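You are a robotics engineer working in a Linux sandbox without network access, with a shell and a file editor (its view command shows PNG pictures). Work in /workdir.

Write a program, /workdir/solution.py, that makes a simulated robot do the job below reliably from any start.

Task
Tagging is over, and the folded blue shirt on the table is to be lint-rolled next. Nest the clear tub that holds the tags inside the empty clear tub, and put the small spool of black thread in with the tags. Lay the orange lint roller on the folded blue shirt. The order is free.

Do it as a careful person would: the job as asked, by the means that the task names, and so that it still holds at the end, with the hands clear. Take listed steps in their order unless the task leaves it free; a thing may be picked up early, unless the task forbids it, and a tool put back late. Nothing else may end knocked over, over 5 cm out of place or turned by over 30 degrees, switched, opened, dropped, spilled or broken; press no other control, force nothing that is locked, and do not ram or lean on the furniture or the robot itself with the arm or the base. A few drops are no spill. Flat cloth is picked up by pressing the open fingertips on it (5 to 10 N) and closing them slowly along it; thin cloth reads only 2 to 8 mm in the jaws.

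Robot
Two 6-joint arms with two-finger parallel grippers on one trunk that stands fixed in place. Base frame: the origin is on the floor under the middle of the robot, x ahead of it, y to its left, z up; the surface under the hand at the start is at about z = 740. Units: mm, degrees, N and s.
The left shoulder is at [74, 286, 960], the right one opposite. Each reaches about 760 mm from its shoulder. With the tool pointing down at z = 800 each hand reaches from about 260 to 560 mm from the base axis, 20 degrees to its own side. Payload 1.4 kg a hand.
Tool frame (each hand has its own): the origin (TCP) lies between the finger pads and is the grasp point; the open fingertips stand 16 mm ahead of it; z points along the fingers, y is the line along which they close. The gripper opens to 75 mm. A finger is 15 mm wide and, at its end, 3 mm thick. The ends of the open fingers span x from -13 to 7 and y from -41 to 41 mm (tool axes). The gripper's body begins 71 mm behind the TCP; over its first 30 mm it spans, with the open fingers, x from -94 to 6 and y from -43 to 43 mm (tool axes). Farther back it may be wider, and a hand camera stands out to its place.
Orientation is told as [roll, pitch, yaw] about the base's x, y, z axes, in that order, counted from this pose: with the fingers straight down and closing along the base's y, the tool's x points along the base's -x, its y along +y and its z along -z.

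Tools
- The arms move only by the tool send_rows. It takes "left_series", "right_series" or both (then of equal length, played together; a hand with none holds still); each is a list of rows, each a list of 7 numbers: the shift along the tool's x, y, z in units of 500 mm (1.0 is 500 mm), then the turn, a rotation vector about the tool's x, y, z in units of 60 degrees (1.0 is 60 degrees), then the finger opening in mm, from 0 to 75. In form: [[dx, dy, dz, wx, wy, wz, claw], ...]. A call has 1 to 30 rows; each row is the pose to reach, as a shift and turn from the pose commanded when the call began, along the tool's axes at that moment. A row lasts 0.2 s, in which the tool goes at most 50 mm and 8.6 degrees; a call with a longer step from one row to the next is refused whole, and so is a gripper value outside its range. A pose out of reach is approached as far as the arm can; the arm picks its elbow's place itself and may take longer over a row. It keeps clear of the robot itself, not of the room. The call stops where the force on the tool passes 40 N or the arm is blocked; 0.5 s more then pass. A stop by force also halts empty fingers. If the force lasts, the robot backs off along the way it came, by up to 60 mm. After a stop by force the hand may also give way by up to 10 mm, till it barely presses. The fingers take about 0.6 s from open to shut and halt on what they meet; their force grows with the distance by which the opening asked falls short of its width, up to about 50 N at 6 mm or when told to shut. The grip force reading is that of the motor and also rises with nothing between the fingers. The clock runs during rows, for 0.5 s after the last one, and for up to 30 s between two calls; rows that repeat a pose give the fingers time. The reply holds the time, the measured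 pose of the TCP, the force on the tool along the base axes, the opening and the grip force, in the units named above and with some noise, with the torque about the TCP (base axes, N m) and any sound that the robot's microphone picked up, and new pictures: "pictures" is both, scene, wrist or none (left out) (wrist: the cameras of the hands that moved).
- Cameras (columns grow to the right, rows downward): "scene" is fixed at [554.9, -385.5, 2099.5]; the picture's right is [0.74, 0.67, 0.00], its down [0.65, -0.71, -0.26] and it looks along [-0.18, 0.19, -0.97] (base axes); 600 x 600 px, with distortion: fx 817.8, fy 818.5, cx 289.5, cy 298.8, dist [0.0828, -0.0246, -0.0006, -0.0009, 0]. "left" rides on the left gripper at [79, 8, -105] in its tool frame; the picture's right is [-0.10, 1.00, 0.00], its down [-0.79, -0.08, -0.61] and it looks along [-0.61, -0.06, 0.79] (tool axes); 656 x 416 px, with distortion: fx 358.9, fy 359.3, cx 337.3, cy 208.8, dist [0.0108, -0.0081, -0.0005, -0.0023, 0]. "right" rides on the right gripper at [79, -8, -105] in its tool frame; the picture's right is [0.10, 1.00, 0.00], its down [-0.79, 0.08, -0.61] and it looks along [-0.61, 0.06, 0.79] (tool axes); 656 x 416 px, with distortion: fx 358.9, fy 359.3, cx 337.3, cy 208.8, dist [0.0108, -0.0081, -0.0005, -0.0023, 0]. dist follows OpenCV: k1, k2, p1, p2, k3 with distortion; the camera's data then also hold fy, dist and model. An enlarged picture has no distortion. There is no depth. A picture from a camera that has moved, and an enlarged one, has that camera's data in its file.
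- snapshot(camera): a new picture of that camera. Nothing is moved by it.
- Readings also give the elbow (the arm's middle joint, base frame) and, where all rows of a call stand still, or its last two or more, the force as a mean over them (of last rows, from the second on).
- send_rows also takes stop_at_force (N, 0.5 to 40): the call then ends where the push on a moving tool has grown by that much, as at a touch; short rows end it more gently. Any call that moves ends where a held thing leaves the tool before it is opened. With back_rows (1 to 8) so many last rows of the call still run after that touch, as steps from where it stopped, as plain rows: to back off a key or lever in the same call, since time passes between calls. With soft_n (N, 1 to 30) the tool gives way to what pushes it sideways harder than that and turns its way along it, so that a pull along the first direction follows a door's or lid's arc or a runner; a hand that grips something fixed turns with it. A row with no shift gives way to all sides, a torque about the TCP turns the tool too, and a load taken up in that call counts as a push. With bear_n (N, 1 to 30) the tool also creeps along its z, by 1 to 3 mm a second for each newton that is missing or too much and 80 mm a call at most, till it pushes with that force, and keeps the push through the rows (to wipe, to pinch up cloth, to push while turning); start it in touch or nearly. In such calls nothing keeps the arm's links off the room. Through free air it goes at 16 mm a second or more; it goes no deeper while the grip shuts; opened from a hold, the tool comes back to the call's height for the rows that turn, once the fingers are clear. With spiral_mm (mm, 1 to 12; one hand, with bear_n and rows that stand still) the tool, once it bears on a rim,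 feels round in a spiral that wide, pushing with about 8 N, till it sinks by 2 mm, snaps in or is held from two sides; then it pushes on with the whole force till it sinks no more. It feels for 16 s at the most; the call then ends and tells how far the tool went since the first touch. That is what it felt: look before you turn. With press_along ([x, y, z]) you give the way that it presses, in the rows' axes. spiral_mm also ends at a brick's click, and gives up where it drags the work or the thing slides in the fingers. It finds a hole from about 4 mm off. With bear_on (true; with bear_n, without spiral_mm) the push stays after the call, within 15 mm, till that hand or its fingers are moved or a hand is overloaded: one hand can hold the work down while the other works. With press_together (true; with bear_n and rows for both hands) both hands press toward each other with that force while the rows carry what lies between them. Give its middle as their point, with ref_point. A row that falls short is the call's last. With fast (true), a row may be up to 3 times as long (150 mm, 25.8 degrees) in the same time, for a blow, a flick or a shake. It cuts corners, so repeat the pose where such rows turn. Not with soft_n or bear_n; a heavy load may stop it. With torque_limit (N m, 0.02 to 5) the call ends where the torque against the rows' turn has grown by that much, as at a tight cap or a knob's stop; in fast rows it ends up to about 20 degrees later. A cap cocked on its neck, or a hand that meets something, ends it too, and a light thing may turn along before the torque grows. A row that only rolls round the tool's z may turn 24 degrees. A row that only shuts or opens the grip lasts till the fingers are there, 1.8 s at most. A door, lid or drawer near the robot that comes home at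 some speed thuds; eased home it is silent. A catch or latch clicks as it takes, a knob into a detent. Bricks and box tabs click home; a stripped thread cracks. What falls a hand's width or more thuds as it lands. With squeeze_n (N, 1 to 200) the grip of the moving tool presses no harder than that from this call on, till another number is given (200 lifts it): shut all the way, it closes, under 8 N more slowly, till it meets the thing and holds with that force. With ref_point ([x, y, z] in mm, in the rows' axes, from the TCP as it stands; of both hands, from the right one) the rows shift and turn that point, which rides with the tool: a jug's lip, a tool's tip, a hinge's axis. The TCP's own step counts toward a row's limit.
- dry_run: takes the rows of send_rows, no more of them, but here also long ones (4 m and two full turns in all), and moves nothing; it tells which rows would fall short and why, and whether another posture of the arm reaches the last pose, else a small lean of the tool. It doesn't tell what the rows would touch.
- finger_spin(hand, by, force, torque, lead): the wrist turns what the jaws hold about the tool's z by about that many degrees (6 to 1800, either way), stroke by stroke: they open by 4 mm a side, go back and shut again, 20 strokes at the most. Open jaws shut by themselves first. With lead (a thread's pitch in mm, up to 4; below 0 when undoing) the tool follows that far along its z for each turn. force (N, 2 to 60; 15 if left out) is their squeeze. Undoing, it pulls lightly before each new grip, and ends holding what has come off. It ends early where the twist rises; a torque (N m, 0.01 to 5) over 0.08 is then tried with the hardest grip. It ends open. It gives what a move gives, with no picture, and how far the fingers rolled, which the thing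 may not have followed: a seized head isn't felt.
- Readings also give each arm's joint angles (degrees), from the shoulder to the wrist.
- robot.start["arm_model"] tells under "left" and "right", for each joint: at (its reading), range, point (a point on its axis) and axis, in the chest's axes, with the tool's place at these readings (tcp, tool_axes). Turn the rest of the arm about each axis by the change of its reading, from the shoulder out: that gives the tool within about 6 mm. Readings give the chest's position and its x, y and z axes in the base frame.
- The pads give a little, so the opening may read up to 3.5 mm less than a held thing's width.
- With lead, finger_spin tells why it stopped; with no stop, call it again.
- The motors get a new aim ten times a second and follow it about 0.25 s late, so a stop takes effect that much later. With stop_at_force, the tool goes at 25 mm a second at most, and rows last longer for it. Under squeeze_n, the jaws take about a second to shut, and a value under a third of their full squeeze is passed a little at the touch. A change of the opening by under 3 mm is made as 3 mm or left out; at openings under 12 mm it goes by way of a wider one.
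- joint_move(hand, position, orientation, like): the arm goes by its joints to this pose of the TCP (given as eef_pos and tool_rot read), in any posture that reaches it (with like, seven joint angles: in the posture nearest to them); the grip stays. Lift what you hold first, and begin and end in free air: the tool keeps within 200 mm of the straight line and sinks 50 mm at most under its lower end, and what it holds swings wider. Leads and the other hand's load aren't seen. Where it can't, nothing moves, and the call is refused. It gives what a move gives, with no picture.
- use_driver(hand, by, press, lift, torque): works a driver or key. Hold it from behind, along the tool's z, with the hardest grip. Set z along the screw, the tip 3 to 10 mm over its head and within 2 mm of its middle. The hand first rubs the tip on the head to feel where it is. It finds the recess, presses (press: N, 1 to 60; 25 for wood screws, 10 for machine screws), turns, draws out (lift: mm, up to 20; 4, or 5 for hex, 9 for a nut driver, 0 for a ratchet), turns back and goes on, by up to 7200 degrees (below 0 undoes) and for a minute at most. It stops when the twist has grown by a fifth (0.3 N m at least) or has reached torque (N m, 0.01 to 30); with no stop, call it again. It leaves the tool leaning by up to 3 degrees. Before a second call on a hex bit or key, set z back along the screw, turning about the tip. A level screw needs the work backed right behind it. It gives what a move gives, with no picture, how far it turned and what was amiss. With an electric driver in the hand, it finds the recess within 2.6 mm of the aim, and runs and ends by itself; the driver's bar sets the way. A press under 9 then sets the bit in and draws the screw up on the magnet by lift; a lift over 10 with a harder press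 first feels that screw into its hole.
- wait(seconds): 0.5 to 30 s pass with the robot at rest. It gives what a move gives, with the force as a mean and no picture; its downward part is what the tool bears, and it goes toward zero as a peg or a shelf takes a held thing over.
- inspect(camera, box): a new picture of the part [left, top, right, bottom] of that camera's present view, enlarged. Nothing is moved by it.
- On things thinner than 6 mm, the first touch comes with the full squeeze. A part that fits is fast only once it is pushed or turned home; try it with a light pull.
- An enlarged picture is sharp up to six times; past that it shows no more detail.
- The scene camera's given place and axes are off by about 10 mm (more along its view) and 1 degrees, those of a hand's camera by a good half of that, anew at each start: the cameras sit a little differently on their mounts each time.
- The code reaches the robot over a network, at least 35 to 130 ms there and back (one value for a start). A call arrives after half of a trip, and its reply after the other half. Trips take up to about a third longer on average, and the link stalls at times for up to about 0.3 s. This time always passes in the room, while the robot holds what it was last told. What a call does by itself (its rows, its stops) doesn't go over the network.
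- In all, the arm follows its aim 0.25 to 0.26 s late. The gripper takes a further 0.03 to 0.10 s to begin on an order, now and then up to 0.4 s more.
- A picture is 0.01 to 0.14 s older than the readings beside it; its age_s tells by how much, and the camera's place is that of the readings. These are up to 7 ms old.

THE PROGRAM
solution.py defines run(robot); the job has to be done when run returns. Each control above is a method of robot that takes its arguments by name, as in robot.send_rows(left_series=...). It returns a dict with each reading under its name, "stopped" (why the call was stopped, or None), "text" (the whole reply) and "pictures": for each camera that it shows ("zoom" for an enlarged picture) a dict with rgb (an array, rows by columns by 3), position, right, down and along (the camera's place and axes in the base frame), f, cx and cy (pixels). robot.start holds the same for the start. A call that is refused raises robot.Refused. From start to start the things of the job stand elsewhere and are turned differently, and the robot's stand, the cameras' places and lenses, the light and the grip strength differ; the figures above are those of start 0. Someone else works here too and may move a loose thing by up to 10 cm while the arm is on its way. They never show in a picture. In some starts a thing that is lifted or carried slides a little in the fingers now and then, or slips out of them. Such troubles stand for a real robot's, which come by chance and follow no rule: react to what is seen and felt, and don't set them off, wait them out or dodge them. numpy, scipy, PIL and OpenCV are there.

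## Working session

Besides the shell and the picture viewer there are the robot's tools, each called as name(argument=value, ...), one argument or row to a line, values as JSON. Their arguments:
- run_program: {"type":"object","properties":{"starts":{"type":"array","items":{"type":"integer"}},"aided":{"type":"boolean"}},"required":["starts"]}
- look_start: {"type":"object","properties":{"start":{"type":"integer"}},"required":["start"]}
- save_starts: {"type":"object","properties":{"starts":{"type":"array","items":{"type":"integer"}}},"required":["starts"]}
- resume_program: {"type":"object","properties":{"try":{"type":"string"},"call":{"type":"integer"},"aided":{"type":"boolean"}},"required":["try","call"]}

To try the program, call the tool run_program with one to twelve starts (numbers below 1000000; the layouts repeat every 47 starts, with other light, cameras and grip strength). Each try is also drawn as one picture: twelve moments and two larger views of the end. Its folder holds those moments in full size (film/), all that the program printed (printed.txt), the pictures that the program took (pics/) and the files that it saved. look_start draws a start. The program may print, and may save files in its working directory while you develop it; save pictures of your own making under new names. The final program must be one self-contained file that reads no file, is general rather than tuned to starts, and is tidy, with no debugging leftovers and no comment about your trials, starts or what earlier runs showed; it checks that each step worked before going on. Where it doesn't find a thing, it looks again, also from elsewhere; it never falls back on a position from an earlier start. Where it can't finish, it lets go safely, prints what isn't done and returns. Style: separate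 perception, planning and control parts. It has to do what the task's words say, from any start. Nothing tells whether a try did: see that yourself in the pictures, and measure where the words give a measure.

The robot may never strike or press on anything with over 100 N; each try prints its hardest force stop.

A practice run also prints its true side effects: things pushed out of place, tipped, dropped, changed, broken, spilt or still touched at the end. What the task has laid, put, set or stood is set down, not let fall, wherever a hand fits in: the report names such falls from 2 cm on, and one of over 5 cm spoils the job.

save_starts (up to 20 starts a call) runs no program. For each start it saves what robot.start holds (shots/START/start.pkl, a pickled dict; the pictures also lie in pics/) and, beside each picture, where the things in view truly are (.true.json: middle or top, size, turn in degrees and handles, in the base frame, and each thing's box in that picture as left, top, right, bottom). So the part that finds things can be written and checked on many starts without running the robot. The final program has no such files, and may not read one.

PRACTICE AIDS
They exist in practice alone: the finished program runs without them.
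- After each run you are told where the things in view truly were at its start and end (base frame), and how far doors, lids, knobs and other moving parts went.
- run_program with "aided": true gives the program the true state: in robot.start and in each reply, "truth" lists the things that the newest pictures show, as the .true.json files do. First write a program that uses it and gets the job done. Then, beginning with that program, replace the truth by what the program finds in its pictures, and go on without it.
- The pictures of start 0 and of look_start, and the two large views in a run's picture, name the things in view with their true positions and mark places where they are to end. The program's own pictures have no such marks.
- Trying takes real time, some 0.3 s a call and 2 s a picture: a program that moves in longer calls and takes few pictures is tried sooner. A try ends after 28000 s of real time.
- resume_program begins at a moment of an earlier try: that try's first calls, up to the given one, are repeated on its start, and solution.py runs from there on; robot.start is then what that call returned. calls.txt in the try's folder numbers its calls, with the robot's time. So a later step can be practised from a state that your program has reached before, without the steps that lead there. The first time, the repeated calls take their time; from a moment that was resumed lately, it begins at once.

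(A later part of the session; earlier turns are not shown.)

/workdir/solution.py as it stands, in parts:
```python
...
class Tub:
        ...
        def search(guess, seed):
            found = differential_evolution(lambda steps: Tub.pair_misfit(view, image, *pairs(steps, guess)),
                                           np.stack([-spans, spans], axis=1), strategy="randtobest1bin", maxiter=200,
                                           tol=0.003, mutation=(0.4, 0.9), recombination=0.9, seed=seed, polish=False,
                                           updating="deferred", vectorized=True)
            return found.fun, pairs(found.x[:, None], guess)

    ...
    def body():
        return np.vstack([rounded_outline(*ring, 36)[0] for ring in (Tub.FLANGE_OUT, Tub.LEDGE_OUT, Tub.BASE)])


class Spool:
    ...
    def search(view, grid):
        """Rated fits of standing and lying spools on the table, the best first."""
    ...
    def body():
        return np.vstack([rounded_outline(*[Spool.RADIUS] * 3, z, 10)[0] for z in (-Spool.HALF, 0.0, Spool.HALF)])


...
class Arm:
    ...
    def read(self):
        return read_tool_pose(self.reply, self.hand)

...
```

View /workdir/dev/ends_050.png

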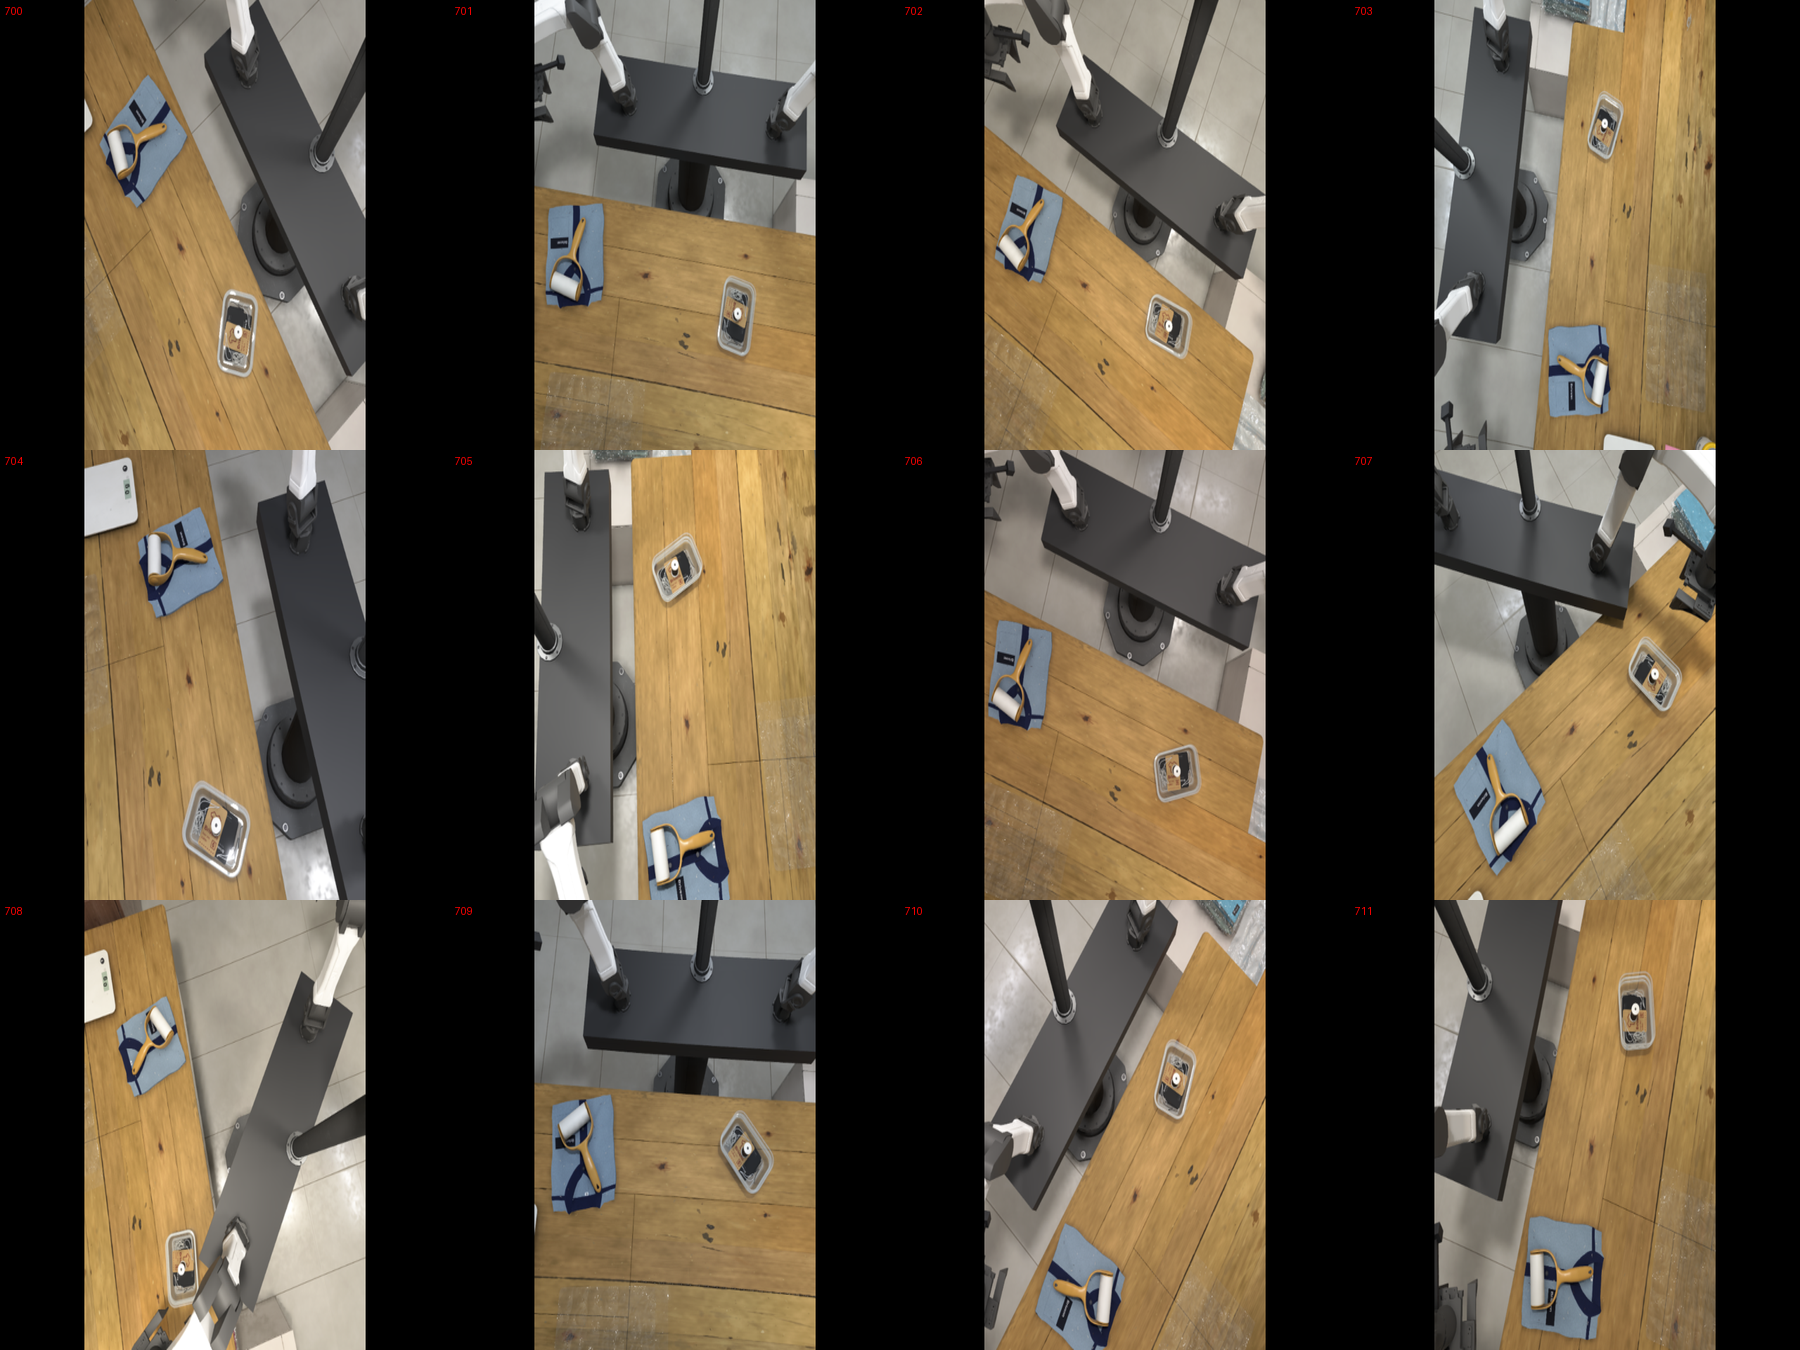

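```bash
cd /workdir && cmp solution.py runs/050_start711/solution.py && cmp solution.py runs/048_start523/solution.py && echo "identical to the tested file"
python3 - <<'E'
import ast, tokenize, re, io
src=open('solution.py').read()
tree=ast.parse(src)
print('imports:',sorted({a.name for n in ast.walk(tree) if isinstance(n,ast.Import) for a in n.names}|{n.module for n in ast.walk(tree) if isinstance(n,ast.ImportFrom)}))
texts=[(t.start[0],t.string) for t in tokenize.generate_tokens(io.StringIO(src).readline) if t.type==tokenize.COMMENT]
texts+=[(n.body[0].lineno,ast.get_docstring(n)) for n in ast.walk(tree) if isinstance(n,(ast.Module,ast.ClassDef,ast.FunctionDef)) and ast.get_docstring(n)]
for l,t in sorted(texts):
    if re.search(r'\b(trial|runs?|starts?|debug|todo|earlier|practice|tuned)\b',t,re.I): print(l,t.splitlines()[0][:140])
print('file/aid use:',re.findall(r'\bopen\(|np\.load|imread|imwrite|pickle|"truth"|time\.sleep',src))
E
grep -nE "^# (Geometry|Perception|Planning|Control)" solution.py; grep -n "print(" solution.py
```

```text
identical to the tested file
imports: ['copy', 'cv2', 'dataclasses', 'itertools', 'numpy', 'scipy.ndimage', 'scipy.optimize', 'scipy.spatial.transform']
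116 Poses after `start` up to `end`, in even steps of at most that length and turn.
264 A level raster over the table: columns run along x, rows along y.
1836 # the tool's poses from above the start to above the goal
2160 Runs the action; tells whether it went through without trouble. A fit without a solution is trouble too.
file/aid use: []
24:# Geometry
137:# Perception: pictures
287:# Perception: the table's grain as a map that tells where a hand camera truly is
461:# Perception: fitting the edges of a known shape
610:# Perception: the hand in its own camera
683:# Perception: the things of the job
1217:# Perception: the layout, a dict from each thing's name to its pose (for the shirt, its outline)
1415:# Planning: the arms
1618:# Planning: room for the hand
1686:# Planning: how each thing is held and where it may go
1828:# Planning: moving a thing
1984:# Control: one arm with its gripper and camera
2135:# Control: moving one thing
2555:# Control: the job
2164:        print(f"Trouble: {trouble}.")
2646:        print(f"The robot refused a call: {refusal}")
2648:        print(f"Not done, or not seen to be done: {step.words}.")
2650:        print("The job is done.")
```

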